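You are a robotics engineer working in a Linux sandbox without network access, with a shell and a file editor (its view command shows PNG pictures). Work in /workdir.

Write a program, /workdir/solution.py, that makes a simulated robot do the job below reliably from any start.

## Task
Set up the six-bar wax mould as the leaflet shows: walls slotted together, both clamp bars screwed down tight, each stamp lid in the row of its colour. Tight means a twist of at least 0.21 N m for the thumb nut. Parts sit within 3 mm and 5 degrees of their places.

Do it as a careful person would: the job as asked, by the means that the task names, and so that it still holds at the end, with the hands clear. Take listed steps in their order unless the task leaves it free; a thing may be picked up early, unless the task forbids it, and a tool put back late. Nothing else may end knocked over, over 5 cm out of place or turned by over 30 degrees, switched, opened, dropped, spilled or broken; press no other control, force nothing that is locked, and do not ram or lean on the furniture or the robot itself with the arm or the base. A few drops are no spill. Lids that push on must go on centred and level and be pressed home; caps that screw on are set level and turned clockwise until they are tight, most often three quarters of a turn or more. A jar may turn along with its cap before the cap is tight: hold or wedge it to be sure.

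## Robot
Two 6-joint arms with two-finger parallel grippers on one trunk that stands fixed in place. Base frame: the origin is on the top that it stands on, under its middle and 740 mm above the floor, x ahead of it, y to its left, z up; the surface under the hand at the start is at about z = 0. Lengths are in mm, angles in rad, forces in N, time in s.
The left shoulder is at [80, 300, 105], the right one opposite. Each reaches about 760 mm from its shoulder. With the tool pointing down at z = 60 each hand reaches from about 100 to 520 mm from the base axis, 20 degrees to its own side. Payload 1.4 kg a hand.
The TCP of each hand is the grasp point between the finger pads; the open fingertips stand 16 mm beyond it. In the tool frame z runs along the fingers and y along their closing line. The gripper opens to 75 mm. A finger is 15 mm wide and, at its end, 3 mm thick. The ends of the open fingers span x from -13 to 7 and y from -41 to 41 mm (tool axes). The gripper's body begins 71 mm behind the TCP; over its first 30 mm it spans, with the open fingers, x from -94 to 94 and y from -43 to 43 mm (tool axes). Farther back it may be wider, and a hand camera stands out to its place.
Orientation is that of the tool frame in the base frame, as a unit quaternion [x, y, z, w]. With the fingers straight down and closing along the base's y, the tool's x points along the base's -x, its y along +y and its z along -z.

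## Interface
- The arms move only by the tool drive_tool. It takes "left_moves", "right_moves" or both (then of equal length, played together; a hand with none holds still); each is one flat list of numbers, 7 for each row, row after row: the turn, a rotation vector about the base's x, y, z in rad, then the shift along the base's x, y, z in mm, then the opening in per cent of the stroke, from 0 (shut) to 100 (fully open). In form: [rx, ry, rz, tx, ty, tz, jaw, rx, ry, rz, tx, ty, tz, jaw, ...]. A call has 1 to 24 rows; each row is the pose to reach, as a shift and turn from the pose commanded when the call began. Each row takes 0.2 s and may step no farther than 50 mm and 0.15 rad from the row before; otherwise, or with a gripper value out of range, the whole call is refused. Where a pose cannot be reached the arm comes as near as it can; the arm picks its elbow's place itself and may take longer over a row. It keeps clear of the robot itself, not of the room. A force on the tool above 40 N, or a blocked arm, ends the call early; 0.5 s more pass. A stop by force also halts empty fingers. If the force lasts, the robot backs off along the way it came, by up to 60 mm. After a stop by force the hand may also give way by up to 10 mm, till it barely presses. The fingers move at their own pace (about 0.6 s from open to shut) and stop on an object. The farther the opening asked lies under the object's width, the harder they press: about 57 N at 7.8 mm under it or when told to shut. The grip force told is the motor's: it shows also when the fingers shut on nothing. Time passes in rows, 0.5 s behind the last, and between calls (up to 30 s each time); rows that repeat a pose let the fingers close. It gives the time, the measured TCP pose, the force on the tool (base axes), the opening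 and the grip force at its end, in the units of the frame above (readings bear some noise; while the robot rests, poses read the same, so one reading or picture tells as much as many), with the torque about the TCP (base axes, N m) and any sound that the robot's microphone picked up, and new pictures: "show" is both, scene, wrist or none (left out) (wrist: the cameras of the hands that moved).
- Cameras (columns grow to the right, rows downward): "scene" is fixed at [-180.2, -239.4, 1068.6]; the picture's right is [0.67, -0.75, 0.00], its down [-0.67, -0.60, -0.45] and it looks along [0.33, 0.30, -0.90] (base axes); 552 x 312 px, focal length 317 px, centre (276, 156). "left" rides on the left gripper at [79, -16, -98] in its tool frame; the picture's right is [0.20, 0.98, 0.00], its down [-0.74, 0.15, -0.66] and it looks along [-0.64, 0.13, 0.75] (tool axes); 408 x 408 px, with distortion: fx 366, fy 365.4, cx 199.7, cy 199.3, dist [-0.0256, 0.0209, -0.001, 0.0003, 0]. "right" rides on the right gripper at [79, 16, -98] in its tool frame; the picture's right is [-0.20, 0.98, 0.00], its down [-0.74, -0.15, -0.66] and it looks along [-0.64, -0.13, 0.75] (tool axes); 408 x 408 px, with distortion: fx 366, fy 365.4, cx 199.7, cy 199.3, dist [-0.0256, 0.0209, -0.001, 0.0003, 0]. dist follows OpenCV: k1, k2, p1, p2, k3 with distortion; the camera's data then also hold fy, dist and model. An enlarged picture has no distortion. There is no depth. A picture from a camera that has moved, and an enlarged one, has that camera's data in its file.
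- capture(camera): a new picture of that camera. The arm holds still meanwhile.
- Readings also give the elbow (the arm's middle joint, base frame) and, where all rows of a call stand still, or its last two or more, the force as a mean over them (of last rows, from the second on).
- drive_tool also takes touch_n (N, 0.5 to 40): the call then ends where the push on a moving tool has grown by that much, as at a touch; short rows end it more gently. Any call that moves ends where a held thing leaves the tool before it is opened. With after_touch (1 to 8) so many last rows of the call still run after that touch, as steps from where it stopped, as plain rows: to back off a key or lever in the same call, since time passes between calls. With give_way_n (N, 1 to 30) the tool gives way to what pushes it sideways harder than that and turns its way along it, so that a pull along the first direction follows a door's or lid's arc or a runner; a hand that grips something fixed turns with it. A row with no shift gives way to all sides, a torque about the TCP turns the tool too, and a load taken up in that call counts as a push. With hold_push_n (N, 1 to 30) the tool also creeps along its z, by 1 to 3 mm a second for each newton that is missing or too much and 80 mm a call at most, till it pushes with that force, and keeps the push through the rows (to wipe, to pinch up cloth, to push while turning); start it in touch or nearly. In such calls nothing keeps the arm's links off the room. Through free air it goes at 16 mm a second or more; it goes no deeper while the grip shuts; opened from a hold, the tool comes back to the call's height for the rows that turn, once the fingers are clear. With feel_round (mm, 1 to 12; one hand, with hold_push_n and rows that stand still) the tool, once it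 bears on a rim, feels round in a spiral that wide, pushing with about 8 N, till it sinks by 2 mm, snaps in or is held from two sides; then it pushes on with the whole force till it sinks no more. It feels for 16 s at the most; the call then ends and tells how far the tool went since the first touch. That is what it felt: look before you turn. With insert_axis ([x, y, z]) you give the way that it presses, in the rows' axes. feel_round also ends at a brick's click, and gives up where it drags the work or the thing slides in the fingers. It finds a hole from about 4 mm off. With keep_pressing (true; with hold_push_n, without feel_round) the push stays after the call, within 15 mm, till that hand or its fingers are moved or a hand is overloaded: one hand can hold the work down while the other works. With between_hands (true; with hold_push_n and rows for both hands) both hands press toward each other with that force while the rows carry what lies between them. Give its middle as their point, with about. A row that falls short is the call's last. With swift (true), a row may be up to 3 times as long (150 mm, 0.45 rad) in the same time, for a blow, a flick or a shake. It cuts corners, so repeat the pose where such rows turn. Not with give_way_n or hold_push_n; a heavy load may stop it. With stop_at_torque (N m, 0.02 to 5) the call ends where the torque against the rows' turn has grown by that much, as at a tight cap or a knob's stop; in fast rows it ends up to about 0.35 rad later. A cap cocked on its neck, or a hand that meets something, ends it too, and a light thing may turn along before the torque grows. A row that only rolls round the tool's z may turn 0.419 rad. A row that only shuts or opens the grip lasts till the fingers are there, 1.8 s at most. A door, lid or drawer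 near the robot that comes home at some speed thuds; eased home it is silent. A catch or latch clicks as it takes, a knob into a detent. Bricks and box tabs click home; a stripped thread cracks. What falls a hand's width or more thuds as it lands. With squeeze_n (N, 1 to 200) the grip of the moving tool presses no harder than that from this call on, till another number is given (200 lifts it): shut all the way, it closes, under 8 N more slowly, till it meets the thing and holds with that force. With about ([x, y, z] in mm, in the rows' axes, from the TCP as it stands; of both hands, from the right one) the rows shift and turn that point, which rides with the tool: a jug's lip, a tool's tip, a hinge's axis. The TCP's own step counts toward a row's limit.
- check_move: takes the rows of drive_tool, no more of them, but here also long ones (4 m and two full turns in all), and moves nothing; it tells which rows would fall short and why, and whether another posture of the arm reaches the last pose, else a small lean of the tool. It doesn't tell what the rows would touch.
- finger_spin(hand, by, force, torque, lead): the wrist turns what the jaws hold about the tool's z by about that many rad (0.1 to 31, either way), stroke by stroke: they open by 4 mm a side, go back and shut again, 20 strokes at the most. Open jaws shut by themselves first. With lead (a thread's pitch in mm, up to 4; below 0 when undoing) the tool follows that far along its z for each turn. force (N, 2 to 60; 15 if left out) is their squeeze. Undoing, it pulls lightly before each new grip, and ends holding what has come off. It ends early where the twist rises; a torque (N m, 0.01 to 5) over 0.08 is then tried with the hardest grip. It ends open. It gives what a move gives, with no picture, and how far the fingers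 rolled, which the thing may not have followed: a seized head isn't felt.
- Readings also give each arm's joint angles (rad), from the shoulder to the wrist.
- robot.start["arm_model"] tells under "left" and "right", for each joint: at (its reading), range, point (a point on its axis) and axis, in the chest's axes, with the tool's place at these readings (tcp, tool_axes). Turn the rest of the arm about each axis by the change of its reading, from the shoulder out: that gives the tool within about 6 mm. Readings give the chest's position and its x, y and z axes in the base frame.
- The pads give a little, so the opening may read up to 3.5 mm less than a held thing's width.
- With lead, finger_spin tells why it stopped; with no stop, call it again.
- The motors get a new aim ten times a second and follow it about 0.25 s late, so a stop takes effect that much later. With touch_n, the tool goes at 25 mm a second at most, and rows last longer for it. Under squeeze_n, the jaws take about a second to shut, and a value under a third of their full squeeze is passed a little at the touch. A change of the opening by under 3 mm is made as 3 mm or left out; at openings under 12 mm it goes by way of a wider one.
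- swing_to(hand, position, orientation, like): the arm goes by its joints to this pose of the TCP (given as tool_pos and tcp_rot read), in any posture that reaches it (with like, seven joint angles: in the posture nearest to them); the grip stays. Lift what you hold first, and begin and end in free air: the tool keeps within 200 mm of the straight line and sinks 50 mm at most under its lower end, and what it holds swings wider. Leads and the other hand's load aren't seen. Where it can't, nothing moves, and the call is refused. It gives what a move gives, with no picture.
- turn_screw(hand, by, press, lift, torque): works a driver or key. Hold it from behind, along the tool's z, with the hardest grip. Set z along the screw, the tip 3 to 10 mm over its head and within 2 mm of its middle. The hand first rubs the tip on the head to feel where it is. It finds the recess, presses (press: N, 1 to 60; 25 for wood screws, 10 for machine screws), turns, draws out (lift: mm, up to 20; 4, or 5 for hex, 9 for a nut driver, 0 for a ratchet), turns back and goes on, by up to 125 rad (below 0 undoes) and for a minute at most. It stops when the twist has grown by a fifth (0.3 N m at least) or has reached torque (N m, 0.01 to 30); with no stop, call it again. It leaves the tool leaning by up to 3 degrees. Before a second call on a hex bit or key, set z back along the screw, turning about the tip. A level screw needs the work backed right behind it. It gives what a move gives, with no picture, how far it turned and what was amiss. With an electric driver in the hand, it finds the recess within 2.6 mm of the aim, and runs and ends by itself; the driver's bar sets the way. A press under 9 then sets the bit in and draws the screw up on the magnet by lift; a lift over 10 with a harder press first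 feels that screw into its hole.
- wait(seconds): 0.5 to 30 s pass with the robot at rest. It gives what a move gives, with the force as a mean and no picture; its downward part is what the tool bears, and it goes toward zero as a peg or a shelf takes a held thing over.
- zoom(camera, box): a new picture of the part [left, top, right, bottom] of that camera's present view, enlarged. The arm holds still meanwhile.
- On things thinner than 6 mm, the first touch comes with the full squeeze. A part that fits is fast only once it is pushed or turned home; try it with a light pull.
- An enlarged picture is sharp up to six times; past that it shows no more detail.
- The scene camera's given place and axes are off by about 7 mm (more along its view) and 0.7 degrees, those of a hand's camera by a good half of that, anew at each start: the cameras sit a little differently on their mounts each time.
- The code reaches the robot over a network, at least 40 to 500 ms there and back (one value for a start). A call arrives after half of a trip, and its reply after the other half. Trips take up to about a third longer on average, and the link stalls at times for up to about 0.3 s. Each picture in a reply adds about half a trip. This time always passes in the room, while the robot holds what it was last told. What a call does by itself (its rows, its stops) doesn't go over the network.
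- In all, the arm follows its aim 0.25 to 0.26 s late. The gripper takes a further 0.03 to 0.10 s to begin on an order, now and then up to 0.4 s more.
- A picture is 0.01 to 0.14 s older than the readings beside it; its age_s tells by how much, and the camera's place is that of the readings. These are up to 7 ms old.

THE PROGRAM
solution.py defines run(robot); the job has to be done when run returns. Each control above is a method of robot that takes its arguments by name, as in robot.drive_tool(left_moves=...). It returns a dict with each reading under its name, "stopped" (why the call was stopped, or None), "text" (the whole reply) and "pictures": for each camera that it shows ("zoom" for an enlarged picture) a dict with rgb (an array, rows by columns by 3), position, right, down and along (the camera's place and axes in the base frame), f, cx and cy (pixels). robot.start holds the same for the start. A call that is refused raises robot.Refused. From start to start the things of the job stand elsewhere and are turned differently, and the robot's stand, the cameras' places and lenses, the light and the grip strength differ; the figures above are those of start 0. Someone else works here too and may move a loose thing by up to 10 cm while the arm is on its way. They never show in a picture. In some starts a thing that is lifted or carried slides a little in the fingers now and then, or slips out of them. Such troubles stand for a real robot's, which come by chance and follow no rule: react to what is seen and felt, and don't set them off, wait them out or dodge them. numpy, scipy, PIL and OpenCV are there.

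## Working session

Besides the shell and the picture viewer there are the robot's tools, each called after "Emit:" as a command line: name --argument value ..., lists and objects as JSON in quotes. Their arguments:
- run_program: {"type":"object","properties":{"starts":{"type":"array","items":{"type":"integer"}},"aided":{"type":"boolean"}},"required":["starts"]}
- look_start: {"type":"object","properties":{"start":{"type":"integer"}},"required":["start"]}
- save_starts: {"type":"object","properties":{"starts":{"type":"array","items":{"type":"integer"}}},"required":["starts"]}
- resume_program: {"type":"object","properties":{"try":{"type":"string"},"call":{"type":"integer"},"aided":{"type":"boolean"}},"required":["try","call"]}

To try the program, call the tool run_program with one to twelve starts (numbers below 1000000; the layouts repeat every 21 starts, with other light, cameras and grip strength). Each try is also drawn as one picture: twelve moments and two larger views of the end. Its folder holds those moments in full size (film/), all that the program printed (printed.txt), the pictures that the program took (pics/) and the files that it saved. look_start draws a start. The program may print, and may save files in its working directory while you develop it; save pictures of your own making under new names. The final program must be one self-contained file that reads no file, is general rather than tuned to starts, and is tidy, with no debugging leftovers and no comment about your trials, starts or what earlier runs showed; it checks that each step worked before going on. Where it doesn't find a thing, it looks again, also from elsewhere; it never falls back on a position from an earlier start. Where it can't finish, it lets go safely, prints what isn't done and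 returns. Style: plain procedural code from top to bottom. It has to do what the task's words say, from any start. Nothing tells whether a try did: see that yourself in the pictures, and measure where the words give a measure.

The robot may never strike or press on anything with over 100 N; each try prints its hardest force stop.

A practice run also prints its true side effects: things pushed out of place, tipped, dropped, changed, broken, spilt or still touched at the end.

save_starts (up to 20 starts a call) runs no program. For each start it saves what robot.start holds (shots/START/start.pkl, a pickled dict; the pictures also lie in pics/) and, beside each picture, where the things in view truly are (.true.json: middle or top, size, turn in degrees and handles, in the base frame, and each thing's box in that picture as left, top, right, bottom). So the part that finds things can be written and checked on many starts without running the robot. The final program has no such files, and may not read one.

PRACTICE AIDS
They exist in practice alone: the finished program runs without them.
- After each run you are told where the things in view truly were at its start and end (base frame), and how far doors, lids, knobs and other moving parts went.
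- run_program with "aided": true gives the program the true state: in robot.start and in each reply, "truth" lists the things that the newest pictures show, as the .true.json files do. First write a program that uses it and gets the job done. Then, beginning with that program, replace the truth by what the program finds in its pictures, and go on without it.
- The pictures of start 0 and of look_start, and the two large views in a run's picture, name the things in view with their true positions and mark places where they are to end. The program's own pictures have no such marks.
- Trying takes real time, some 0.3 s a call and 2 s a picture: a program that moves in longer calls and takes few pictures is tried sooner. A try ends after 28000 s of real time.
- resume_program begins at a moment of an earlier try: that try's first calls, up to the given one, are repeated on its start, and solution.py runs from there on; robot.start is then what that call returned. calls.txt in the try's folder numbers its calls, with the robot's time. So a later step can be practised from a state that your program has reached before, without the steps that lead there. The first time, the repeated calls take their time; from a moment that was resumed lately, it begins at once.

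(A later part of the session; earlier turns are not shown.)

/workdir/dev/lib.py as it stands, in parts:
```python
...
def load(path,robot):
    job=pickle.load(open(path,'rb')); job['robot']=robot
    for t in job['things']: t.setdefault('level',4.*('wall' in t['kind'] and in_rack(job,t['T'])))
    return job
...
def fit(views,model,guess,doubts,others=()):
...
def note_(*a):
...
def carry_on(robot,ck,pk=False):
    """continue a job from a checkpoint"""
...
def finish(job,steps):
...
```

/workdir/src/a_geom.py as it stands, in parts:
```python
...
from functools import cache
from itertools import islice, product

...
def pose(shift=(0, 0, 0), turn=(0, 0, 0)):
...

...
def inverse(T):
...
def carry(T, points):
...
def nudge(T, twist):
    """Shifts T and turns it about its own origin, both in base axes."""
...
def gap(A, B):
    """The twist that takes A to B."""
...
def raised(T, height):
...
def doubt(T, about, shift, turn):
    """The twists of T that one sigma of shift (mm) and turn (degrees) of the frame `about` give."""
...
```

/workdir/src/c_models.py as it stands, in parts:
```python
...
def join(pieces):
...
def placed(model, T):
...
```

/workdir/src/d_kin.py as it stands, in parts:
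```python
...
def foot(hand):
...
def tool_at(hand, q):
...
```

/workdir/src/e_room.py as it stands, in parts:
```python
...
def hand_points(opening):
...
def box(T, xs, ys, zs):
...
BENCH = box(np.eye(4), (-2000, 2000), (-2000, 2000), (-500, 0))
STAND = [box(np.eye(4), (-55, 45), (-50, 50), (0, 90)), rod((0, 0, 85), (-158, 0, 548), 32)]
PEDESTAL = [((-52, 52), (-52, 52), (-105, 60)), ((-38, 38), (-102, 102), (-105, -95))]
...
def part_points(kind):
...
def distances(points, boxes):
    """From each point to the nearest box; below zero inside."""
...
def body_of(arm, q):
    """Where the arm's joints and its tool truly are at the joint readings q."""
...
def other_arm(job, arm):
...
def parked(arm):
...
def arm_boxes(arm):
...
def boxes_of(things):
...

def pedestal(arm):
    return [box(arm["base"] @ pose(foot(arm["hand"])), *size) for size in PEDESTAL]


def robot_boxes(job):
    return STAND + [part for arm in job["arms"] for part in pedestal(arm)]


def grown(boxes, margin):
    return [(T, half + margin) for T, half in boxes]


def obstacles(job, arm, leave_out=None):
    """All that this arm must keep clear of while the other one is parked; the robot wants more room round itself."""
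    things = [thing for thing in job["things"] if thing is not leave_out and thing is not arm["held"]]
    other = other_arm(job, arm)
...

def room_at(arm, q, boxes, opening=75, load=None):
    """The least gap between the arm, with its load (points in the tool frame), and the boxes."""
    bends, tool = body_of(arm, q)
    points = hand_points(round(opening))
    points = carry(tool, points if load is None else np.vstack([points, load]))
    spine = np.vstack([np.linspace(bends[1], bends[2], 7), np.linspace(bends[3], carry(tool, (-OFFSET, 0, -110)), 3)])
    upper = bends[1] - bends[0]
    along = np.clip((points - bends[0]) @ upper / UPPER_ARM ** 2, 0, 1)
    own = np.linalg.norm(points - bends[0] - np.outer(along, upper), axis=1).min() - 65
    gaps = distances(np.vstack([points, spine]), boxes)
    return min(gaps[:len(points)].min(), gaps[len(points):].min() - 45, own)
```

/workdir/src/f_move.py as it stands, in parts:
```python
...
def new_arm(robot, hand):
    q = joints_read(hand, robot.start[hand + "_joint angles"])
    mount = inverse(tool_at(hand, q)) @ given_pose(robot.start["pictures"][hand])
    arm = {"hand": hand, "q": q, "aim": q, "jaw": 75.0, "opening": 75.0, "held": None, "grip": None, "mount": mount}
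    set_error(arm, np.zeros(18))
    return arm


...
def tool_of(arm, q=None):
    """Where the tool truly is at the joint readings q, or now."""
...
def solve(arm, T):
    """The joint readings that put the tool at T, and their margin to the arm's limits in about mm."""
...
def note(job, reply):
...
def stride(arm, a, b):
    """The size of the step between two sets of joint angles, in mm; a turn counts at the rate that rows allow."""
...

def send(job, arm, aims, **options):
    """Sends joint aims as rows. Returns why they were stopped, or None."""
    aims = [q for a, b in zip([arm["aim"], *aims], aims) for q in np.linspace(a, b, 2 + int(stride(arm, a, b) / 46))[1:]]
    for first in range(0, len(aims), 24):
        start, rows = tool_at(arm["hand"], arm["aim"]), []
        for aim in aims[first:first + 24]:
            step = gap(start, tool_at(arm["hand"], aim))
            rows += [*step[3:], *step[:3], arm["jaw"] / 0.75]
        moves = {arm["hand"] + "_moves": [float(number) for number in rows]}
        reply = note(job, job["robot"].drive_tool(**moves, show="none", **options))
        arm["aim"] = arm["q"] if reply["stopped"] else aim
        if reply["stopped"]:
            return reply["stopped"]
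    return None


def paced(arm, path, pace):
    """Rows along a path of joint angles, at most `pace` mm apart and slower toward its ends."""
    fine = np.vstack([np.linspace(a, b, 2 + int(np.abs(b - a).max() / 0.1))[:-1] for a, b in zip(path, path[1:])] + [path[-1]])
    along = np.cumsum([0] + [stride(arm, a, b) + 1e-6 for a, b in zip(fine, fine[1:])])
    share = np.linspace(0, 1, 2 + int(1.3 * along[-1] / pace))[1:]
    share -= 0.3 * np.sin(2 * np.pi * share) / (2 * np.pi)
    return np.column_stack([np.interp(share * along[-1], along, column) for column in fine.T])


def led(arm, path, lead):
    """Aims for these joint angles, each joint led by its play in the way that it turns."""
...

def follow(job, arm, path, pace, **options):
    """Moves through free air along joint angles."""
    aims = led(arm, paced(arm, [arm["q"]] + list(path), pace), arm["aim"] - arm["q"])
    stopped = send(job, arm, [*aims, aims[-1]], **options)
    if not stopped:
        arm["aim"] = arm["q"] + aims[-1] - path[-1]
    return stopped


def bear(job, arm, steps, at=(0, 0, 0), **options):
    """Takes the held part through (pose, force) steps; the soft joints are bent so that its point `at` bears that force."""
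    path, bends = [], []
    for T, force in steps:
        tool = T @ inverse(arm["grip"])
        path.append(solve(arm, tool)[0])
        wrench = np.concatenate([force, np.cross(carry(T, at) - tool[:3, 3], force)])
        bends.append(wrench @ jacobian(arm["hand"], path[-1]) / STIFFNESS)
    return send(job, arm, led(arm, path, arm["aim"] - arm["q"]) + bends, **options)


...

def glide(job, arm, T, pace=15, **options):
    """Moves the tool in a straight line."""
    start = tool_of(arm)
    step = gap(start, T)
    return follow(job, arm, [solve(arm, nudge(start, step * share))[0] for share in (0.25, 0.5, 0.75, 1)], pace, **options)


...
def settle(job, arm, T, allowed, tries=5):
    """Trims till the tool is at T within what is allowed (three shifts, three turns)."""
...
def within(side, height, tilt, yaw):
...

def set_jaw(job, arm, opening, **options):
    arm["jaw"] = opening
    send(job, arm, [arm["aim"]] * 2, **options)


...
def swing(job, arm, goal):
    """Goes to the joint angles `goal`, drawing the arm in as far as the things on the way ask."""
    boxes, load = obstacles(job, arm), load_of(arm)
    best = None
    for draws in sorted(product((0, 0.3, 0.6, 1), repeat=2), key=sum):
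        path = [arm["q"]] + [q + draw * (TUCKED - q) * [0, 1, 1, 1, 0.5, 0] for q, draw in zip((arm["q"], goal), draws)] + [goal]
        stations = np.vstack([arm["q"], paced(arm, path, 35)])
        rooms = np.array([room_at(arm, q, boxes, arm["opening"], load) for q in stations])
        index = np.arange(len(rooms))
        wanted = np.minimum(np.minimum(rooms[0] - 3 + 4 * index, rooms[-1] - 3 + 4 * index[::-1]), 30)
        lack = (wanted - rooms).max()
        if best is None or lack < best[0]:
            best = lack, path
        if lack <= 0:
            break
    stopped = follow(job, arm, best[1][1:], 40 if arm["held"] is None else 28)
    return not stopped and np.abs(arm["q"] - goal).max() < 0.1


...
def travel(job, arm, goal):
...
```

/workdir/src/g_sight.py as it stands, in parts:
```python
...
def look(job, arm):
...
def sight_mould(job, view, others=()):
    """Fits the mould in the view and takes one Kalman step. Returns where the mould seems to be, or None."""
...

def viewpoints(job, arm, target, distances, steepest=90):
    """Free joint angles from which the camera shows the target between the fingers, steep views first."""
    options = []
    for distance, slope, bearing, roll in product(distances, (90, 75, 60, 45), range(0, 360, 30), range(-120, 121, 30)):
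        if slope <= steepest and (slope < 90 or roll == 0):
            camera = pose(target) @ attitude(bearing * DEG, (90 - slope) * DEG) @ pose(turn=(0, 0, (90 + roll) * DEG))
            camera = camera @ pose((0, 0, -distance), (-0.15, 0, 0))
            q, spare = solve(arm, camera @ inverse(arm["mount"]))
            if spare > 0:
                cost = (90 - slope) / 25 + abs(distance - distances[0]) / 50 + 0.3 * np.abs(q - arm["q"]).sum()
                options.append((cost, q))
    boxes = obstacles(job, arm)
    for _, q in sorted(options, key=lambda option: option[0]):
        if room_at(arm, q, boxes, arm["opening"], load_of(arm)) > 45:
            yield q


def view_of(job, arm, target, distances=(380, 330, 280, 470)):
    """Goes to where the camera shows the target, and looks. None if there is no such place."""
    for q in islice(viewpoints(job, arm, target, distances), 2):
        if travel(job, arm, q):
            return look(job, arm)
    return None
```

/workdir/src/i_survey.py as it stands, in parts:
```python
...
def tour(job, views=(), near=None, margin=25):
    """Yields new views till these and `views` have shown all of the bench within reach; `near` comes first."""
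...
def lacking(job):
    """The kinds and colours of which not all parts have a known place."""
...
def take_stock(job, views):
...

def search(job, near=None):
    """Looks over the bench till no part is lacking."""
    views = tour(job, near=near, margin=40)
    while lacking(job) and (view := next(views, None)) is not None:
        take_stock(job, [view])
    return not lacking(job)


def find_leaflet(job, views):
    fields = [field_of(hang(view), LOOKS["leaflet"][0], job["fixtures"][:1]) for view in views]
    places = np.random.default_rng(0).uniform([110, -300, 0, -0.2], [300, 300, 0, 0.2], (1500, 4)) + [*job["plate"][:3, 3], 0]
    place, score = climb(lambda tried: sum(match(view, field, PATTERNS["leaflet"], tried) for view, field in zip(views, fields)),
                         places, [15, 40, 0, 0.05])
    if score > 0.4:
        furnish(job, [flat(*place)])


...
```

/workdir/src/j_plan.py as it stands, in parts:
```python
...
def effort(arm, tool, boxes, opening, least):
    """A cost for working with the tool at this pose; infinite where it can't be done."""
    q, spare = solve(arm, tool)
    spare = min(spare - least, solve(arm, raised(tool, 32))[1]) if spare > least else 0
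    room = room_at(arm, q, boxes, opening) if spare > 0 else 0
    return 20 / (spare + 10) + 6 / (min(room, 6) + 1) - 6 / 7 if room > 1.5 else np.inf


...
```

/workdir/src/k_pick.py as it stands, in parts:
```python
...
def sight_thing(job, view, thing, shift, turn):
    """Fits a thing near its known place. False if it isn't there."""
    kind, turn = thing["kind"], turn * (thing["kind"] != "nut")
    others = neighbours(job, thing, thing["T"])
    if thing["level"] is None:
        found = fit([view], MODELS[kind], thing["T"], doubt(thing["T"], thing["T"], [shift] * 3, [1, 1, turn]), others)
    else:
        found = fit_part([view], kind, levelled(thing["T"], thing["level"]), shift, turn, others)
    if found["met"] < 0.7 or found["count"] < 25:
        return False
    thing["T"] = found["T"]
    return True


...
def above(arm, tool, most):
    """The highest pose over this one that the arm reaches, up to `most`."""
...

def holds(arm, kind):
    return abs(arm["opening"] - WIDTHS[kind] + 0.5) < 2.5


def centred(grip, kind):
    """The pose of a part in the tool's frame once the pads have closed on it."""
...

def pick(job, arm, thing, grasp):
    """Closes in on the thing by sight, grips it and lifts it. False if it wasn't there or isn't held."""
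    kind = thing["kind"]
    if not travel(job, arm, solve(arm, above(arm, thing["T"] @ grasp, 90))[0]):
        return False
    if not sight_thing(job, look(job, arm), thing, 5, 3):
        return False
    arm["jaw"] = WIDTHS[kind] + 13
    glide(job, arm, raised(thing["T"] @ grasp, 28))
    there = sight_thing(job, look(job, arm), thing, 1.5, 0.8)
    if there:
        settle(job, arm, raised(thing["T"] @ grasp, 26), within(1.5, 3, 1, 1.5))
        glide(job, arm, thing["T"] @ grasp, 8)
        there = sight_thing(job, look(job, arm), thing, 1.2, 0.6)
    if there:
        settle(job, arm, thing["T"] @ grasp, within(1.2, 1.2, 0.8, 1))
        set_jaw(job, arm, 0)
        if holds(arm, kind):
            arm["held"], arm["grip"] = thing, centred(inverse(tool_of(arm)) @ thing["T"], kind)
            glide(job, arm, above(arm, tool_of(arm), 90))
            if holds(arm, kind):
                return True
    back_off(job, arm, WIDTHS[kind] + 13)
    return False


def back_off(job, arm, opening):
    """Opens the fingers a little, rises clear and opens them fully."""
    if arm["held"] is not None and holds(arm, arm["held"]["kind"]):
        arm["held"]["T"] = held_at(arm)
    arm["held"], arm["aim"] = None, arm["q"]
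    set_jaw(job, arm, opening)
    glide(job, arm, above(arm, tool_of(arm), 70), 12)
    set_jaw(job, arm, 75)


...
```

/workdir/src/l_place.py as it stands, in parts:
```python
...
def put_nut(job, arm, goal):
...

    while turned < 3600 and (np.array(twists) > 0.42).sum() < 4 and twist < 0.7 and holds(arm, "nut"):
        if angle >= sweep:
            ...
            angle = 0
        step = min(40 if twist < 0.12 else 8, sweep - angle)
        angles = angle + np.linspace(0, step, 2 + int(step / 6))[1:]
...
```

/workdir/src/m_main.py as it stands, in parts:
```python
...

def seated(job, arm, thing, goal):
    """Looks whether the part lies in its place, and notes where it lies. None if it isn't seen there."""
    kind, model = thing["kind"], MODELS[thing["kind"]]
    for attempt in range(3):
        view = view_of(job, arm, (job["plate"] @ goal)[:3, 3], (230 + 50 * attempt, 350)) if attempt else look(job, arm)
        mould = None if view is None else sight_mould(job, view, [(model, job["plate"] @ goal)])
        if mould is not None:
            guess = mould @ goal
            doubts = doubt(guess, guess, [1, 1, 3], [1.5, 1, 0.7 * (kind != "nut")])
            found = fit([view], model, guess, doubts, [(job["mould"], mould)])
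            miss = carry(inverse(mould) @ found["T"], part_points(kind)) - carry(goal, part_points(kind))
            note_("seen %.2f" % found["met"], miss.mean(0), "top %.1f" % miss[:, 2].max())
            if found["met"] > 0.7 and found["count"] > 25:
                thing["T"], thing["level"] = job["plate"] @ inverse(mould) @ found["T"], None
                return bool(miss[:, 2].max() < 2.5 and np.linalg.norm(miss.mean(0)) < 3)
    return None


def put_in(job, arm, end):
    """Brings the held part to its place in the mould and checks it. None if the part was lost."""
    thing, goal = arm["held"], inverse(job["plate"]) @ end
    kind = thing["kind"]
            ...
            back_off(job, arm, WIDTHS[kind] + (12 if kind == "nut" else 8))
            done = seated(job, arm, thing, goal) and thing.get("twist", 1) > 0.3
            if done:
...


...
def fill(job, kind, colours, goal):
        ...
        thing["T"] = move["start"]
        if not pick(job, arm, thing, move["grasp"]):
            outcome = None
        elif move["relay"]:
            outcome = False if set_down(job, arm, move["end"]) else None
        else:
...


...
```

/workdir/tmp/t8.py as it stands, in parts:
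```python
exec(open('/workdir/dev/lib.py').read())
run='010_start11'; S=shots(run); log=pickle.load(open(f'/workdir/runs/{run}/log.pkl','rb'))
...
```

```bash
cd /workdir; cat > tmp/t47.py <<'E'
import sys,re; sys.path.insert(0,'/workdir/dev')
from lib import *
out,job=pickle.load(open('/workdir/runs/034_start11/cm.pkl','rb')); L,R=job['arms']
ab=arm_boxes(R)
G={'standbox':STAND[:1],'mast':STAND[1:],'own':pedestal(L)[:1],'ownfoot':pedestal(L)[1:],'ped':pedestal(R)[:1],'pedfoot':pedestal(R)[1:],'oupper':ab[:1],'orest':ab[1:]}
def rooms(q):
    bends,tool=body_of(L,q); hp=hand_points(40); P=carry(tool,hp)
    fin=hp[:,2]>-60; cam=(hp[:,0]>30)
    spine=np.vstack([np.linspace(bends[1],bends[2],7),np.linspace(bends[3],carry(tool,(-OFFSET,0,-110)),3)])
    r={}
    for k,b in G.items():
        d=distances(P,b); r[k,'fin']=d[fin].min(); r[k,'cam']=d[cam].min(); r[k,'body']=d[~fin&~cam].min(); r[k,'spine']=distances(spine,b).min()-45
    up=bends[1]-bends[0]; al=np.clip((P-bends[0])@up/UPPER_ARM**2,0,1); d=np.linalg.norm(P-bends[0]-np.outer(al,up),axis=1)-55
    r['upper','fin']=d[fin].min(); r['upper','cam']=d[cam].min(); r['upper','body']=d[~fin&~cam].min()
    return r
res={}; other=0
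for path,t in out:
    if t.startswith('every'):
        r=rooms(path[-1]); k=min(r,key=r.get); res.setdefault(k,[]).append('<%d'%r[k]); continue
    m=re.search(r'\(row (\d+): ([^;]*)',t)
    if not m or 'body' not in m[2] and 'other' not in m[2]: other+=1; continue
    i=int(m[1])-1; r=rooms(path[i]); k=min(r,key=r.get); res.setdefault(k,[]).append(('%d' if i>8 else '[%d]')%r[k])
for k in sorted(res): print(k,' '.join(sorted(res[k],key=lambda x:int(x.strip('<[]')))))
print(other)
E
python3 tmp/t47.py
```

```text
('mast', 'body') <-20 <-20 <-19 <-18 <-16 <-16 <-15 <-14 <-13 <-13 <-12 <-12 <-12 <-11 <-11 <-10 <-10 <-9 <-9 <-9 <-9 <-9 <-9 -9 <-8 -7 -5
('mast', 'cam') <-21 <-21 <-19 <-19 <-18 <-17 <-17 <-16 <-14 <-13 <-13 <-13 <-13 <-13 <-12 <-11 <-10 <-10 <-10 <-9 <-8
('mast', 'spine') -13
('oupper', 'body') <-18 <-18 <-13 <-11 <-10 -3
('oupper', 'cam') -21
('own', 'body') <-12 <-4
('own', 'cam') <-7 <-5 <-5 <-4 <-3 <-1 <-1 10
('ownfoot', 'fin') 9
('ped', 'body') <-21 -21 <-20 <-20 <-20 <-19 <-19 <-19 <-18 <-18 <-17 <-17 <-17 <-16 <-15 <-15 <-14 -14 <-14 <-14 <-13 <-13 <-13 -13 <-13 <-13 <-13 <-12 <-12 <-12 <-12 <-12 <-12 -12 <-11 <-11 <-11 <-11 -11 <-11 <-11 <-11 <-11 <-11 <-11 <-10 <-10 -10 <-10 <-10 <-9 <-9 <-9 <-9 <-9 <-9 <-9 <-9 <-9 -9 <-9 -8 <-8 <-8 <-8 <-8 <-8 -8 <-8 <-8 <-8 <-8 <-8 -6 -5 -1 0 0 0 3 5 13 14 14 20
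('ped', 'cam') <-21 <-19 <-16 <-15 <-12 <-11 <-10 <-10 <-10 <-8 <-8 3 8
('pedfoot', 'fin') -3 1 6
('standbox', 'body') <-20 <-17 <-14 <-13 <-12 <-12 <-11 -10 <-10 <-10 <-10 <-9 -9 -2
('standbox', 'cam') <-18 <-18 <-17 <-17 <-16 <-16 <-16 <-16 <-15 <-15 -14 -14 <-10 <-10 <-10 <-10 <-9 <-8 <-8 <-8 -7 -6 -6 -1 8 20
('standbox', 'fin') -6 -5 -5 -2 5
('standbox', 'spine') 0
('upper', 'body') <-11 <-11 <-11 <-11 <-11 <-11 <-11 <-10 <-10 -10 <-10 <-10 <-10 <-10 <-10 <-10 <-9 <-9 <-9 <-9 <-8 <-8 <-8 <-8 <-8 <-7 <-7 <-7 <-7 <-7 <-7 <-6 <-6 <-6 <-6 <-6 <-6 <-6 -6 <-6 <-6 <-5 <-5 <-5 <-5 <-5 <-5 <-5 <-5 <-5 <-4 <-4 <-4 <-4 <-4 <-4 <-4 <-4 <-4 <-4 <-4 <-4 <-4 <-4 <-3 <-3 <-3 <-3 <-3 <-3 <-3 <-3 <-3 <-3 <-3 <-3 <-3 <-3 <-2 <-2 <-2 <-2 <-2 <-2 -2 <-2 <-2 <-1 <-1 <0 <0 <0 <0 <0 <0 <0 <0 <0 <0 <0 <0 <0 <0 <0 <0 <1 <1 <1 <1 <1
('upper', 'cam') <-11 <-11 <-11 <-10 <-10 <-10 <-10 <-10 <-9 <-9 <-9 <-9 <-9 <-8 <-8 <-8 <-8 <-7 <-7 <-7 <-7 -7 <-6 <-6 <-6 <-6 <-6 <-6 <-6 <-5 <-5 <-5 <-5 <-5 <-5 <-5 <-4 <-4 <-4 <-4 <-4 <-4 <-3 <-3 <-3 <-3 <-3 <-3 -2 <-2 <-1 <-1 <-1 <-1 <-1 <-1 <-1 <-1 <0 <0 <0 <0 <0 <0 <0 <0 <0 <0 <0 <0 <0 <1 <1 <1 <1 <1 <1
19
```

```bash
cd /workdir; cat >> tmp/t47.py <<'E'
print()
rows=[]
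for path,t in out:
    m=re.search(r'\(row (\d+): ([^;]*)',t)
    if not m or 'body' not in m[2]: continue
    i=int(m[1])-1; r=rooms(path[i]); k=min(r,key=r.get)
    if r[k]>-2 and i>8:
        bends,tool=body_of(L,path[i])
        rows.append((k,r[k],path[i],tool[:3,3],tool[:3,0],tool[:3,2],bends[2],bends[3],r['mast','spine']))
for x in sorted(rows,key=lambda x:(x[0],x[1])): print(x[0],'%d'%x[1],'q',x[2],'tcp',x[3].round(),'x',x[4],'z',x[5],'wr',x[6].round(),x[7].round(),'%d'%x[8])
E
python3 tmp/t47.py | tail -22
```

```text
('own', 'cam') 10 q [-1.1  -0.47  2.64  0.38  0.11  0.16] tcp [177.  97.  29.] x [-0.51  0.65 -0.56] z [ 0.35 -0.44 -0.83] wr [123. 178. 252.] [142. 142. 191.] 118
('ownfoot', 'fin') 9 q [ 1.22  0.08  2.35  1.16  0.27 -0.52] tcp [ 38. 430.  32.] x [-0.7  -0.52  0.49] z [-0.39 -0.29 -0.87] wr [145. 532. 222.] [134. 502. 155.] 288
('ped', 'body') -1 q [-1.49  0.65  1.21  0.89 -0.18 -0.4 ] tcp [  87. -188.   67.] x [ 0.31  0.85 -0.42] z [-0.15 -0.4  -0.91] wr [  95. -130.  305.] [  98. -159.  237.] 73
('ped', 'body') 0 q [-1.4   0.82  1.    1.02 -0.35 -0.84] tcp [ 122. -205.   44.] x [ 0.59  0.68 -0.44] z [-0.29 -0.33 -0.9 ] wr [ 140. -158.  283.] [ 144. -179.  212.] 87
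('ped', 'body') 0 q [-1.49  0.67  1.36  0.77 -0.17 -0.45] tcp [  90. -171.   17.] x [ 0.35  0.86 -0.37] z [-0.14 -0.34 -0.93] wr [  96. -128.  257.] [  98. -152.  188.] 68
('ped', 'body') 0 q [-1.37  0.77  1.02  0.96 -0.41 -0.78] tcp [ 125. -214.   64.] x [ 0.52  0.67 -0.52] z [-0.32 -0.41 -0.85] wr [ 150. -148.  297.] [ 156. -175.  229.] 95
('ped', 'body') 3 q [-1.48  0.67  1.33  0.81 -0.14 -0.38] tcp [  95. -170.   24.] x [ 0.29  0.89 -0.35] z [-0.11 -0.33 -0.94] wr [  98. -129.  265.] [ 100. -153.  195.] 70
('ped', 'body') 5 q [-1.39  0.62  1.38  0.64 -0.26 -0.44] tcp [ 123. -198.   41.] x [ 0.28  0.8  -0.53] z [-0.17 -0.5  -0.85] wr [ 134. -115.  270.] [ 140. -150.  205.] 93
('ped', 'body') 13 q [-1.48  0.69  1.28  0.88 -0.06 -0.2 ] tcp [ 103. -163.   25.] x [ 0.11  0.95 -0.29] z [-0.03 -0.29 -0.96] wr [ 101. -135.  268.] [ 103. -156.  197.] 71
('ped', 'body') 14 q [-1.44  0.66  1.36  0.75 -0.21 -0.5 ] tcp [ 110. -178.   20.] x [ 0.36  0.84 -0.41] z [-0.16 -0.38 -0.91] wr [ 118. -125.  259.] [ 121. -152.  190.] 81
('ped', 'body') 14 q [-1.45  0.57  1.45  0.63 -0.14 -0.25] tcp [ 108. -182.   41.] x [ 0.14  0.87 -0.48] z [-0.08 -0.47 -0.88] wr [ 110. -107.  273.] [ 115. -141.  208.] 82
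('ped', 'body') 20 q [-1.48  0.6   1.44  0.71 -0.05 -0.13] tcp [ 101. -165.   27.] x [ 0.04  0.92 -0.39] z [-0.02 -0.39 -0.92] wr [  99. -113.  266.] [ 102. -141.  198.] 73
('ped', 'cam') 3 q [-1.34  0.84  1.07  1.21 -0.22  1.65] tcp [  94. -181.   30.] x [-0.93 -0.3   0.22] z [-0.21 -0.07 -0.98] wr [ 169. -155.  256.] [ 170. -156.  182.] 99
('ped', 'cam') 8 q [-1.25  0.75  1.26  1.05 -0.48  1.75] tcp [ 101. -184.   48.] x [-0.78 -0.41  0.47] z [-0.41 -0.22 -0.88] wr [ 202. -124.  248.] [ 204. -130.  174.] 123
('pedfoot', 'fin') 1 q [-1.32  0.84  1.1   0.87 -0.67 -1.08] tcp [ 121. -221.   23.] x [ 0.6   0.44 -0.67] z [-0.54 -0.4  -0.74] wr [ 178. -152.  246.] [ 184. -174.  176.] 104
('pedfoot', 'fin') 6 q [-1.41  0.54  1.63  0.35 -0.12 -0.16] tcp [ 128. -192.   25.] x [ 0.03  0.81 -0.59] z [-0.02 -0.59 -0.81] wr [123. -87. 245.] [ 130. -129.  185.] 87
('standbox', 'cam') -1 q [-1.48  0.36  1.93  0.2   0.04  0.05] tcp [ 103. -146.   18.] x [-0.11  0.79 -0.61] z [ 0.09 -0.6  -0.79] wr [ 89. -36. 235.] [ 93. -81. 176.] 53
('standbox', 'cam') 8 q [-1.56  0.5   1.66  0.51 -0.16 -0.3 ] tcp [  50. -154.   16.] x [ 0.29  0.83 -0.47] z [-0.15 -0.45 -0.88] wr [ 62. -83. 249.] [  63. -116.  183.] 40
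('standbox', 'cam') 20 q [-1.45  0.42  1.67  0.34 -0.03 -0.03] tcp [ 116. -191.   66.] x [-0.06  0.76 -0.65] z [ 0.05 -0.65 -0.76] wr [104. -68. 277.] [ 110. -116.  221.] 81
('standbox', 'fin') 5 q [-1.27  0.22  1.98  0.93 -0.76 -1.55] tcp [ 73. -23.  43.] x [ 0.69  0.22 -0.69] z [-0.66 -0.21 -0.72] wr [152.   4. 268.] [152.   3. 194.] 53
('standbox', 'spine') 0 q [-1.52  0.03  2.3   0.82  0.19 -1.49] tcp [145.  64.  14.] x [0.97 0.12 0.19] z [ 0.18  0.02 -0.98] wr [ 72.  54. 243.] [ 72.  55. 169.] 15
```

View /workdir/runs/034_start11/film.png

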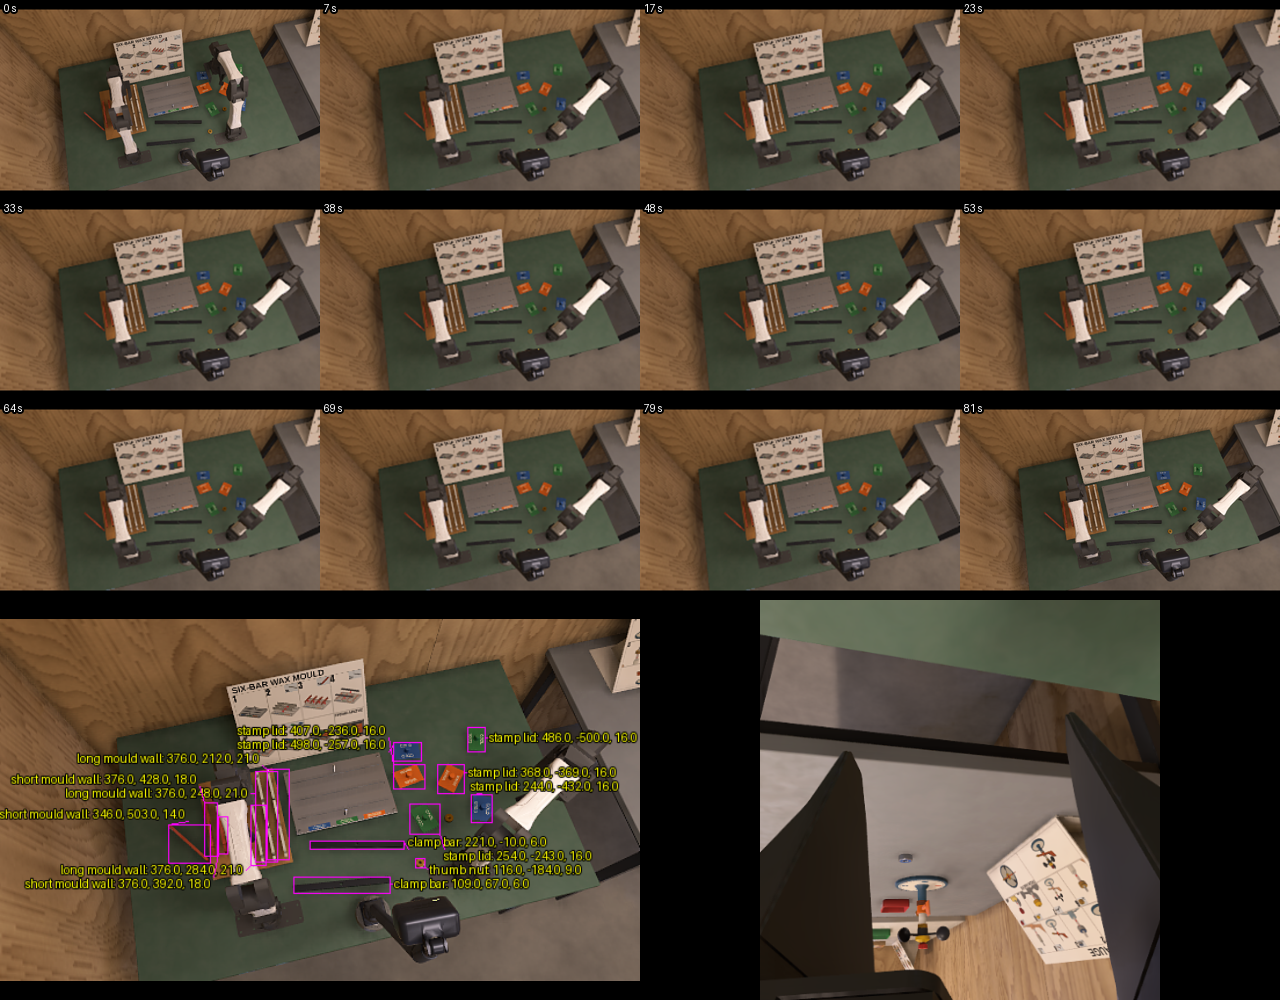

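```bash
cd /workdir; python3 - <<'E'
p='src/e_room.py'; s=open(p).read()
old=s[s.index('def pedestal(arm):'):s.index('def room_at')]
new='''def robot_boxes(job):
    return STAND + [box(arm["base"] @ pose(foot(arm["hand"])), *size) for arm in job["arms"] for size in PEDESTAL]


def obstacles(job, arm, leave_out=None):
    """All that this arm must keep clear of while the other one is parked."""
    things = [thing for thing in job["things"] if thing is not leave_out and thing is not arm["held"]]
    return [BENCH] + robot_boxes(job) + boxes_of(things + job["fixtures"]) + arm_boxes(other_arm(job, arm))


'''
s=s.replace(old,new).replace("axis=1).min() - 65","axis=1).min() - 55")
open(p,'w').write(s)

p='src/f_move.py'; s=open(p).read()
old=s[s.index('def send(job'):s.index('def paced')]
new='''def rows_for(arm, aims):
    start = tool_at(arm["hand"], arm["aim"])
    steps = [gap(start, tool_at(arm["hand"], aim)) for aim in aims]
    return {arm["hand"] + "_moves": [float(number) for step in steps for number in (*step[3:], *step[:3], arm["jaw"] / 0.75)]}


def send(job, arm, aims):
    """Sends joint aims as rows. False if they were stopped or fell short."""
    aims = [q for a, b in zip([arm["aim"], *aims], aims) for q in np.linspace(a, b, 2 + int(stride(arm, a, b) / 46))[1:]]
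    for first in range(0, len(aims), 24):
        rows = aims[first:first + 24]
        reply = note(job, job["robot"].drive_tool(**rows_for(arm, rows), show="none"))
        if reply["stopped"] or any("out of reach" in key for key in reply):
            note_("SHORT", reply["stopped"], [(k, v) for k, v in reply.items() if "out of reach" in k], rows[-1], arm["q"])
            arm["aim"] = arm["q"]
            return False
        arm["aim"] = rows[-1]
    return True


def in_reach(job, arm, tool):
    """Whether the robot would let the tool go straight to this pose."""
    return "fall short" not in job["robot"].check_move(**rows_for(arm, [solve(arm, tool)[0]]))["text"]


'''
s=s.replace(old,new)
s=s.replace('''def follow(job, arm, path, pace, **options):
    """Moves through free air along joint angles."""
    aims = led(arm, paced(arm, [arm["q"]] + list(path), pace), arm["aim"] - arm["q"])
    stopped = send(job, arm, [*aims, aims[-1]], **options)
    if not stopped:
        arm["aim"] = arm["q"] + aims[-1] - path[-1]
    return stopped
''','''def follow(job, arm, path, pace):
    """Moves through free air along joint angles. False if it didn't get through."""
    aims = led(arm, paced(arm, [arm["q"]] + list(path), pace), arm["aim"] - arm["q"])
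    through = send(job, arm, [*aims, aims[-1]])
    if through:
        arm["aim"] = arm["q"] + aims[-1] - path[-1]
    return through
''')
s=s.replace("at=(0, 0, 0), **options):","at=(0, 0, 0)):").replace("+ bends, **options)","+ bends)")
s=s.replace("pace=15, **options):","pace=15):").replace("], pace, **options)","], pace)")
s=s.replace("def set_jaw(job, arm, opening, **options):","def set_jaw(job, arm, opening):").replace('[arm["aim"]] * 2, **options)','[arm["aim"]] * 2)')
s=s.replace('''    stopped = follow(job, arm, best[1][1:], 40 if arm["held"] is None else 28)
    return not stopped and np.abs(arm["q"] - goal).max() < 0.1''','''    follow(job, arm, best[1][1:], 40 if arm["held"] is None else 28)
    return np.abs(arm["q"] - goal).max() < 0.1''')
s=s.replace('''"held": None, "grip": None, "mount": mount}''','''"held": None, "grip": None, "mount": mount,
           "failed": []}''')
open(p,'w').write(s)

p='src/j_plan.py'; s=open(p).read()
s=s.replace('''    return 20 / (spare + 10) + 6 / (min(room, 6) + 1) - 6 / 7 if room > 1.5 else np.inf
''','''    if room < 1.5:
        return np.inf
    crowding = max(150 - np.linalg.norm((carry(tool, (-60, 0, -80)) - foot(arm["hand"]) * [1, -1, 1])[:2]), 0) / 10
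    failures = sum(np.linalg.norm(gap(tool, other) * [1, 1, 1, 80, 80, 80]) < 25 for other in arm["failed"])
    return 20 / (spare + 10) + 6 / (min(room, 6) + 1) - 6 / 7 + crowding + 5 * failures
''')
open(p,'w').write(s)
p='dev/lib.py'; s=open(p).read()
s=s.replace("    for t in job['things']: t.setdefault(","    for a in job['arms']: a.setdefault('failed',[])\n    for t in job['things']: t.setdefault(")
open(p,'w').write(s)
E
grep -n "options" src/f_move.py src/k_pick.py src/l_place.py
```

```text
src/f_move.py:143:    options = []
src/f_move.py:146:        options.append((((effect @ step - miss) ** 2).sum() + jolt @ used, step))
src/f_move.py:147:    step = min(options, key=lambda option: option[0])[1]
```

```bash
cd /workdir; python3 - <<'E'
p='src/k_pick.py'; s=open(p).read()
old=s[s.index('def pick(job'):s.index('def back_off')]
new='''def close_in(job, arm, thing, grasp):
    """Lowers the open fingers round the thing, by sight. False if it isn't there or isn't reached."""
    glide(job, arm, raised(thing["T"] @ grasp, 28))
    if not sight_thing(job, look(job, arm), thing, 1.5, 0.8):
        return False
    settle(job, arm, raised(thing["T"] @ grasp, 26), within(1.5, 3, 1, 1.5))
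    glide(job, arm, thing["T"] @ grasp, 8)
    if not sight_thing(job, look(job, arm), thing, 1.2, 0.6):
        return False
    settle(job, arm, thing["T"] @ grasp, within(1.2, 1.2, 0.8, 1))
    return np.linalg.norm(gap(tool_of(arm), thing["T"] @ grasp)[:3]) < 4


def pick(job, arm, thing, grasp):
    """Goes to the thing, grips it and lifts it. False if it wasn't there or isn't held."""
    kind = thing["kind"]
    if not travel(job, arm, solve(arm, above(arm, thing["T"] @ grasp, 90))[0]):
        return False
    if not sight_thing(job, look(job, arm), thing, 5, 3):
        return False
    arm["jaw"] = WIDTHS[kind] + 13
    if in_reach(job, arm, raised(thing["T"] @ grasp, -2)) and close_in(job, arm, thing, grasp):
        set_jaw(job, arm, 0)
        if holds(arm, kind):
            arm["held"], arm["grip"] = thing, centred(inverse(tool_of(arm)) @ thing["T"], kind)
            glide(job, arm, above(arm, tool_of(arm), 90))
            if holds(arm, kind):
                return True
    back_off(job, arm, WIDTHS[kind] + 13)
    return False


'''
s=s.replace(old,new); open(p,'w').write(s)

p='src/m_main.py'; s=open(p).read()
s=s.replace('''        if not pick(job, arm, thing, move["grasp"]):
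            outcome = None
''','''        if not pick(job, arm, thing, move["grasp"]):
            arm["failed"].append(move["start"] @ move["grasp"])
            outcome = None
''')
open(p,'w').write(s)

p='src/i_survey.py'; s=open(p).read()
old=s[s.index('def search(job'):s.index('def find_leaflet')]
new='''def search(job, near=None):
    """Looks over the bench till no part is lacking, first at the spot `near`."""
    arms = [] if near is None else sorted(job["arms"], key=lambda arm: np.linalg.norm(tool_of(arm)[:3, 3] - near))
    views = chain((view_of(job, arm, near, (300, 350, 250, 420)) for arm in arms), tour(job, near=near, margin=40))
    for view in filter(None, views if lacking(job) else ()):
        take_stock(job, [view])
        if not lacking(job):
            break


'''
s=s.replace(old,new); open(p,'w').write(s)
p='src/a_geom.py'; s=open(p).read(); s=s.replace("import islice, product","import chain, islice, product"); open(p,'w').write(s)
E
cat > solution.py <<'E'
import sys; sys.path.insert(0,'/workdir/dev')
import lib
def run(robot): lib.finish(*lib.carry_on(robot,'024_start11/ck_443.pkl',True))
E
```

```text
(no output)
```

Emit:
resume_program --try "024_start11" --call 443 --aided true

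```text
start 11: the program ran to its end; ended at 2591 s after 967 calls; force stops 2, the hardest at 40 N; side effects: none; picture: runs/035_start11/film.png
truly, at the start (base frame, mm): long mould wall middle [376.0, 212.0, 21.0], turned 0.0 degrees; long mould wall middle [376.0, 248.0, 21.0], turned 0.0 degrees; long mould wall middle [376.0, 284.0, 21.0], turned 0.0 degrees; short mould wall middle [346.0, 503.0, 14.0], turned -144.0 degrees; short mould wall middle [376.0, 356.0, 18.0], turned 0.0 degrees; short mould wall middle [376.0, 392.0, 18.0], turned 0.0 degrees; short mould wall middle [376.0, 428.0, 18.0], turned 0.0 degrees; clamp bar middle [109.0, 67.0, 6.0], turned -98.0 degrees; clamp bar middle [221.0, -10.0, 6.0], turned -103.0 degrees; stamp lid middle [498.0, -257.0, 16.0], turned -98.0 degrees; stamp lid middle [244.0, -432.0, 16.0], turned 156.0 degrees; stamp lid middle [486.0, -500.0, 16.0], turned -20.0 degrees; stamp lid middle [254.0, -243.0, 16.0], turned 14.0 degrees; stamp lid middle [407.0, -236.0, 16.0], turned -82.0 degrees; stamp lid middle [368.0, -369.0, 16.0], turned -42.0 degrees; thumb nut middle [116.0, -184.0, 9.0], turned 134.0 degrees
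truly, at the end (base frame, mm): long mould wall middle [464.0, 0.0, 27.0], turned -90.0 degrees; long mould wall middle [338.0, 0.0, 27.0], turned -90.0 degrees; long mould wall middle [401.0, 0.0, 27.0], turned -90.0 degrees; short mould wall middle [401.0, 135.0, 30.0], turned 180.0 degrees; short mould wall middle [401.0, -44.0, 30.0], turned 0.0 degrees; short mould wall middle [401.0, 46.0, 30.0], turned 0.0 degrees; short mould wall middle [402.0, -135.0, 30.0], turned 0.0 degrees; clamp bar middle [323.0, -1.0, 44.0], turned -90.0 degrees; clamp bar middle [479.0, 0.0, 44.0], turned -90.0 degrees; stamp lid middle [498.0, -257.0, 16.0], turned -98.0 degrees; stamp lid middle [244.0, -432.0, 16.0], turned 156.0 degrees; stamp lid middle [486.0, -500.0, 16.0], turned -20.0 degrees; stamp lid middle [254.0, -243.0, 16.0], turned 14.0 degrees; stamp lid middle [407.0, -236.0, 16.0], turned -82.0 degrees; stamp lid middle [368.0, -369.0, 16.0], turned -42.0 degrees; thumb nut middle [323.0, 0.0, 59.0], turned -53.0 degrees
447 nut outcome None []
688 nut outcome None []
696 nut outcome None []
704 nut outcome None []
715 nut outcome None []
942 nut outcome False [([323.0, 0.0, 58.0], -129.0, 0)]
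958 STOPPED drive_tool stopped in row 4 (right hand): the arm was blocked; the commanded pose is now the measured one
972 STOPPED drive_tool stopped in row 3 (right hand): the force on the tool passed its limit at 40 N (the readings are from after the
974 STOPPED drive_tool stopped in row 3 (right hand): the force on the tool passed its limit at 40 N (the readings are from after the
977 nut outcome None [([323.0, 0.0, 59.0], -53.0, 0)]
left ['nut', 'lid', 'lid', 'lid', 'lid', 'lid', 'lid']
```

```bash
cd /workdir; cut -c1-260 runs/035_start11/log.txt; awk '$1<=450 || ($1>=470 && $1<=720 && $2=="nut")' runs/035_start11/fits.txt | cut -c1-120 | head -60
```

```text
443   MOVE nut [ 228. -318.] -> [78.  0.]  cost 2.9 right spot -5 tilt 25 t -0
447   OUTCOME None []
450   MOVE nut [ 227. -318.] -> [78.  0.]  cost 3.3 right spot -5 tilt 25 t 7
477   dab [-0.2 -0.2] [0.64 0.1  0.7 ]
478   dab [-0.6 -0.2] [-1.04  1.62 -0.1 ]
479   dab [-0.6 -0.2] [ 1.8  -0.79  0.68]
480   dab [-0.6 -0.2] [-1.12  0.35  0.23]
481   dab [-0.2 -1. ] [-0.05 -1.78  1.12]
482   dab [-0.2 -0.2] [-0.26  0.88  0.33]
483   dab [-0.6 -0.6] [ 0.28 -1.65  0.82]
484   dab [-1.  -0.6] [-0.95 -2.57 -6.76]
485   on [-0.71 -1.63  6.44]
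673   sweep 95 turned 2328 twists 0.1 [0.08 0.12 0.16 0.12 0.17 0.19 0.17 0.17 0.23 0.29 0.42 0.52 0.62 0.75]
682   seen 0.89 [-0.92 -0.58  0.84] top 1.0
682   OUTCOME True []
682   MOVE nut [ 111. -179.] -> [-78.   0.]  cost 3.6 left spot -7 tilt 45 t 207
688   OUTCOME None []
692   MOVE nut [ 111. -182.] -> [-78.   0.]  cost 3.7 left spot -7 tilt 45 t 216
696   OUTCOME None []
700   MOVE nut [ 113. -182.] -> [-78.   0.]  cost 4.0 left spot -7 tilt 40 t 223
704   OUTCOME None []
708   MOVE nut [ 112. -181.] -> [-78.   0.]  cost 4.5 left spot -6 tilt 30 t 230
715   OUTCOME None []
718   MOVE nut [ 111. -181.] -> [-78.   0.]  cost 4.6 left spot -7 tilt 45 t 239
744   dab [-0.2 -0.2] [ 1.46 -1.61  0.24]
745   dab [-0.2  0.2] [ 1.19 -2.96  0.33]
746   dab [-0.2  0.2] [2.11 0.06 0.8 ]
747   dab [-0.2  0.2] [-0.47 -0.15  0.69]
748   dab [0.2 0.6] [1.67 0.62 0.84]
749   dab [-0.2  0.6] [-1.29  1.38  0.97]
750   dab [0.2 0.2] [1.36 0.99 0.57]
751   dab [-0.2 -0.2] [-1.13  0.12  0.31]
752   dab [ 0.2 -0.6] [ 0.85 -1.09  0.46]
753   dab [0.2 0.6] [ 1.54 -0.29  0.65]
754   dab [-1.  -1.4] [-0.57 -1.08  0.65]
755   dab [0.2 1.4] [-0.74  0.58  0.61]
756   dab [0.2 1.8] [-1.    2.19  0.71]
757   dab [0.6 1.8] [0.95 1.64 0.21]
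758   dab [-1.8 -1.4] [-1.66  0.89  0.58]
759   dab [-1.4 -1.8] [-0.94 -1.71  0.68]
760   dab [-2.6 -1. ] [-3.84 -2.65 -6.24]
761   on [-0.24  0.83  7.48]
933   sweep 120 turned 2232 twists 0.2 [-0.03  0.16  0.13  0.05  0.09 -0.03  0.06 -0.03 -0.03  0.3   0.38  0.5   0.65  0.75]
939   seen 1.00 [0.36 0.35 0.65] top 0.8
942   seen 0.91 [-0.5  -0.69  2.61] top 2.7
942   OUTCOME False [([323.0, 0.0, 58.0], -129.0, 0)]
942   MOVE nut [318.   3.] -> [-78.   0.]  cost 0.7 right spot -2 tilt 5 t 422
958 STOPPED stopped in row 4 (right hand): the arm was blocked; the commanded pose is now the measured one
958   SHORT stopped in row 4 (right hand): the arm was blocked; the commanded pose is now the measured one [] [0.9  0.53 1.1  1.4  0.08 0.54] [ 0.81  0.67  1.11  1.38 -0.02 -0.82]
972 STOPPED stopped in row 3 (right hand): the force on the tool passed its limit at 40 N (the readings are from after the stop); the commanded pose is now the measured one
972   SHORT stopped in row 3 (right hand): the force on the tool passed its limit at 40 N (the readings are from after the stop); the commanded pose is now the measured one [] [0.96 0.54 1.17 1.32 0.05 0.89] [0.94 0.6  1.2  1.29 0.07 0.91]
974 STOPPED stopped in row 3 (right hand): the force on the tool passed its limit at 40 N (the readings are from after the stop); the commanded pose is now the measured one
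974   SHORT stopped in row 3 (right hand): the force on the tool passed its limit at 40 N (the readings are from after the stop); the commanded pose is now the measured one [] [0.95 0.57 1.03 1.44 0.05 0.89] [0.94 0.66 1.09 1.35 0.06 0.91]
977   OUTCOME None [([323.0, 0.0, 59.0], -53.0, 0)]
1100   SHORT None [('left hand out of reach, approached as far as the arm can', "row 1 (row 1: the arm would meet the robot's body; short by 23.0 mm and 0.052 rad)")] [-2.5  -0.2   1.93  1.46  0.24  1.82] [-1.86 -0.18  1.86  1.42  0.19  1.5 ]
447 nut met 1.00 n 23 off 0.5 [-1.89 -1.79  0.01] [ 0. -0.  0.]
450 nut met 0.97 n 58 off 1.1 [-2.06 -2.58 -1.49] [ 0.06 -0.01  1.22]
450 nut met 0.41 n 50 off 1.1 [-1.86  4.    0.16] [-0.02 -0.02  0.09]
471 nut met 0.95 n 80 off 1.0 [-0.43 -0.44  0.24] [-0.21  0.21 -0.  ]
682 nut met 0.89 n 64 off 1.2 [-0.82 -0.62  0.84] [-0.27 -0.65  0.  ]
688 nut met 0.00 n 0 off 0.0 [0. 0. 0.] [0. 0. 0.]
692 nut met 0.93 n 60 off 1.0 [ 1.41 -1.22 -2.22] [ 0.03  0.02 -0.32]
696 nut met 0.00 n 0 off 0.0 [0. 0. 0.] [0. 0. 0.]
700 nut met 0.93 n 60 off 1.3 [-2.14 -2.87 -2.27] [0.03 0.02 0.32]
704 nut met 0.00 n 0 off 0.0 [0. 0. 0.] [0. 0. 0.]
708 nut met 0.93 n 59 off 1.2 [-2.16 -3.33 -1.58] [ 0.03 -0.01 -0.41]
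711 nut met 1.00 n 33 off 0.7 [-1.54 -1.41  1.37] [-0.06 -0.04 -0.  ]
718 nut met 0.98 n 59 off 0.7 [ 1.26  0.69 -1.27] [ 0.03 -0.01 -0.53]
```

```bash
cd /workdir; python3 - <<'E'
p='src/k_pick.py'; s=open(p).read()
s=s.replace('found["count"] < 25','found["count"] < 14')
s=s.replace('''def holds(arm, kind):''','''def stand_off(job, arm, tool):
    """A free pose well clear of this one from which the camera shows what lies between the fingers here."""
    boxes, best = obstacles(job, arm), (-np.inf, above(arm, tool, 90))
    for height, back in product((90, 70, 50, 30), (0, 30, 60)):
        T = raised(tool, height) @ pose((0, 0, -back))
        q, spare = solve(arm, T)
        sight = carry(inverse(T @ arm["mount"]) @ tool, PAD)
        if spare > 3 and np.abs(sight[:2]).max() < 0.43 * sight[2]:
            room = min(room_at(arm, q, boxes), room_at(arm, solve(arm, nudge(T, gap(T, raised(tool, 28)) / 2))[0], boxes, 40) + 10)
            best = max(best, (min(room, 30) + min(T[2, 3] - tool[2, 3], 90) / 4 - back / 10, T), key=lambda option: option[0])
    return best[1]


def holds(arm, kind):''')
s=s.replace('''solve(arm, above(arm, thing["T"] @ grasp, 90))[0]):
        return False
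    if not sight''','''solve(arm, stand_off(job, arm, thing["T"] @ grasp))[0]):
        return False
    if not sight''')
open(p,'w').write(s)

p='src/m_main.py'; s=open(p).read()
old=s[s.index('def seated('):s.index('def put_in')]
new='''def seated(job, arm, thing, goal):
    """Looks whether the part lies in its place, and notes where it lies. None if it isn't seen there."""
    kind, model, verdicts = thing["kind"], MODELS[thing["kind"]], []
    for attempt in range(4):
        view = view_of(job, arm, (job["plate"] @ goal)[:3, 3], (160 + 40 * attempt, 320), 60) if attempt else look(job, arm)
        mould = None if view is None else sight_mould(job, view, [(model, job["plate"] @ goal)])
        if mould is not None:
            guess = mould @ goal
            doubts = doubt(guess, guess, [1, 1, 3], [1.5, 1, 0.7 * (kind != "nut")])
            found = fit([view], model, guess, doubts, [(job["mould"], mould)])
            miss = carry(inverse(mould) @ found["T"], part_points(kind)) - carry(goal, part_points(kind))
            note_("seen %.2f" % found["met"], found["count"], miss.mean(0), "top %.1f" % miss[:, 2].max())
            if found["met"] > 0.7 and found["count"] >= 14:
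                thing["T"], thing["level"] = job["plate"] @ inverse(mould) @ found["T"], None
                verdicts.append(bool(miss[:, 2].max() < 2.5 and np.linalg.norm(miss.mean(0)) < 3))
                if verdicts[-1] or len(verdicts) == 2:
                    break
    return verdicts[-1] if verdicts else None


'''
s=s.replace(old,new)
s=s.replace('''done = seated(job, arm, thing, goal) and thing.get("twist", 1) > 0.3''','''done = kind == "nut" or seated(job, arm, thing, goal)''')
open(p,'w').write(s)

p='src/g_sight.py'; s=open(p).read()
s=s.replace("def viewpoints(job, arm, target, distances, steepest=90):","def viewpoints(job, arm, target, distances, steepest):")
s=s.replace("distances=(380, 330, 280, 470)):","distances=(380, 330, 280, 470), steepest=90):").replace("viewpoints(job, arm, target, distances), 2)","viewpoints(job, arm, target, distances, steepest), 2)")
open(p,'w').write(s)
p='src/l_place.py'; s=open(p).read()
s=s.replace("step = min(40 if twist < 0.12 else 8, sweep - angle)","step = min(8 if twist > 0.2 else 30 if turned > 1700 else 120, sweep - angle)")
open(p,'w').write(s)
E
cat > solution.py <<'E'
import sys; sys.path.insert(0,'/workdir/dev')
import lib
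from lib import *
def run(robot):
    job,steps=lib.carry_on(robot,'035_start11/ck_942.pkl',True)
    t=[t for t in job['things'] if t['kind']=='nut' and not t['set']][0]; kind,_,goal=steps.pop(0)
    t['T'],t['set']=job['plate']@goal,True; job['mould']=join([job['mould'],placed(MODELS[kind],goal)])
    lib.finish(job,steps)
E
```

```text
(no output)
```

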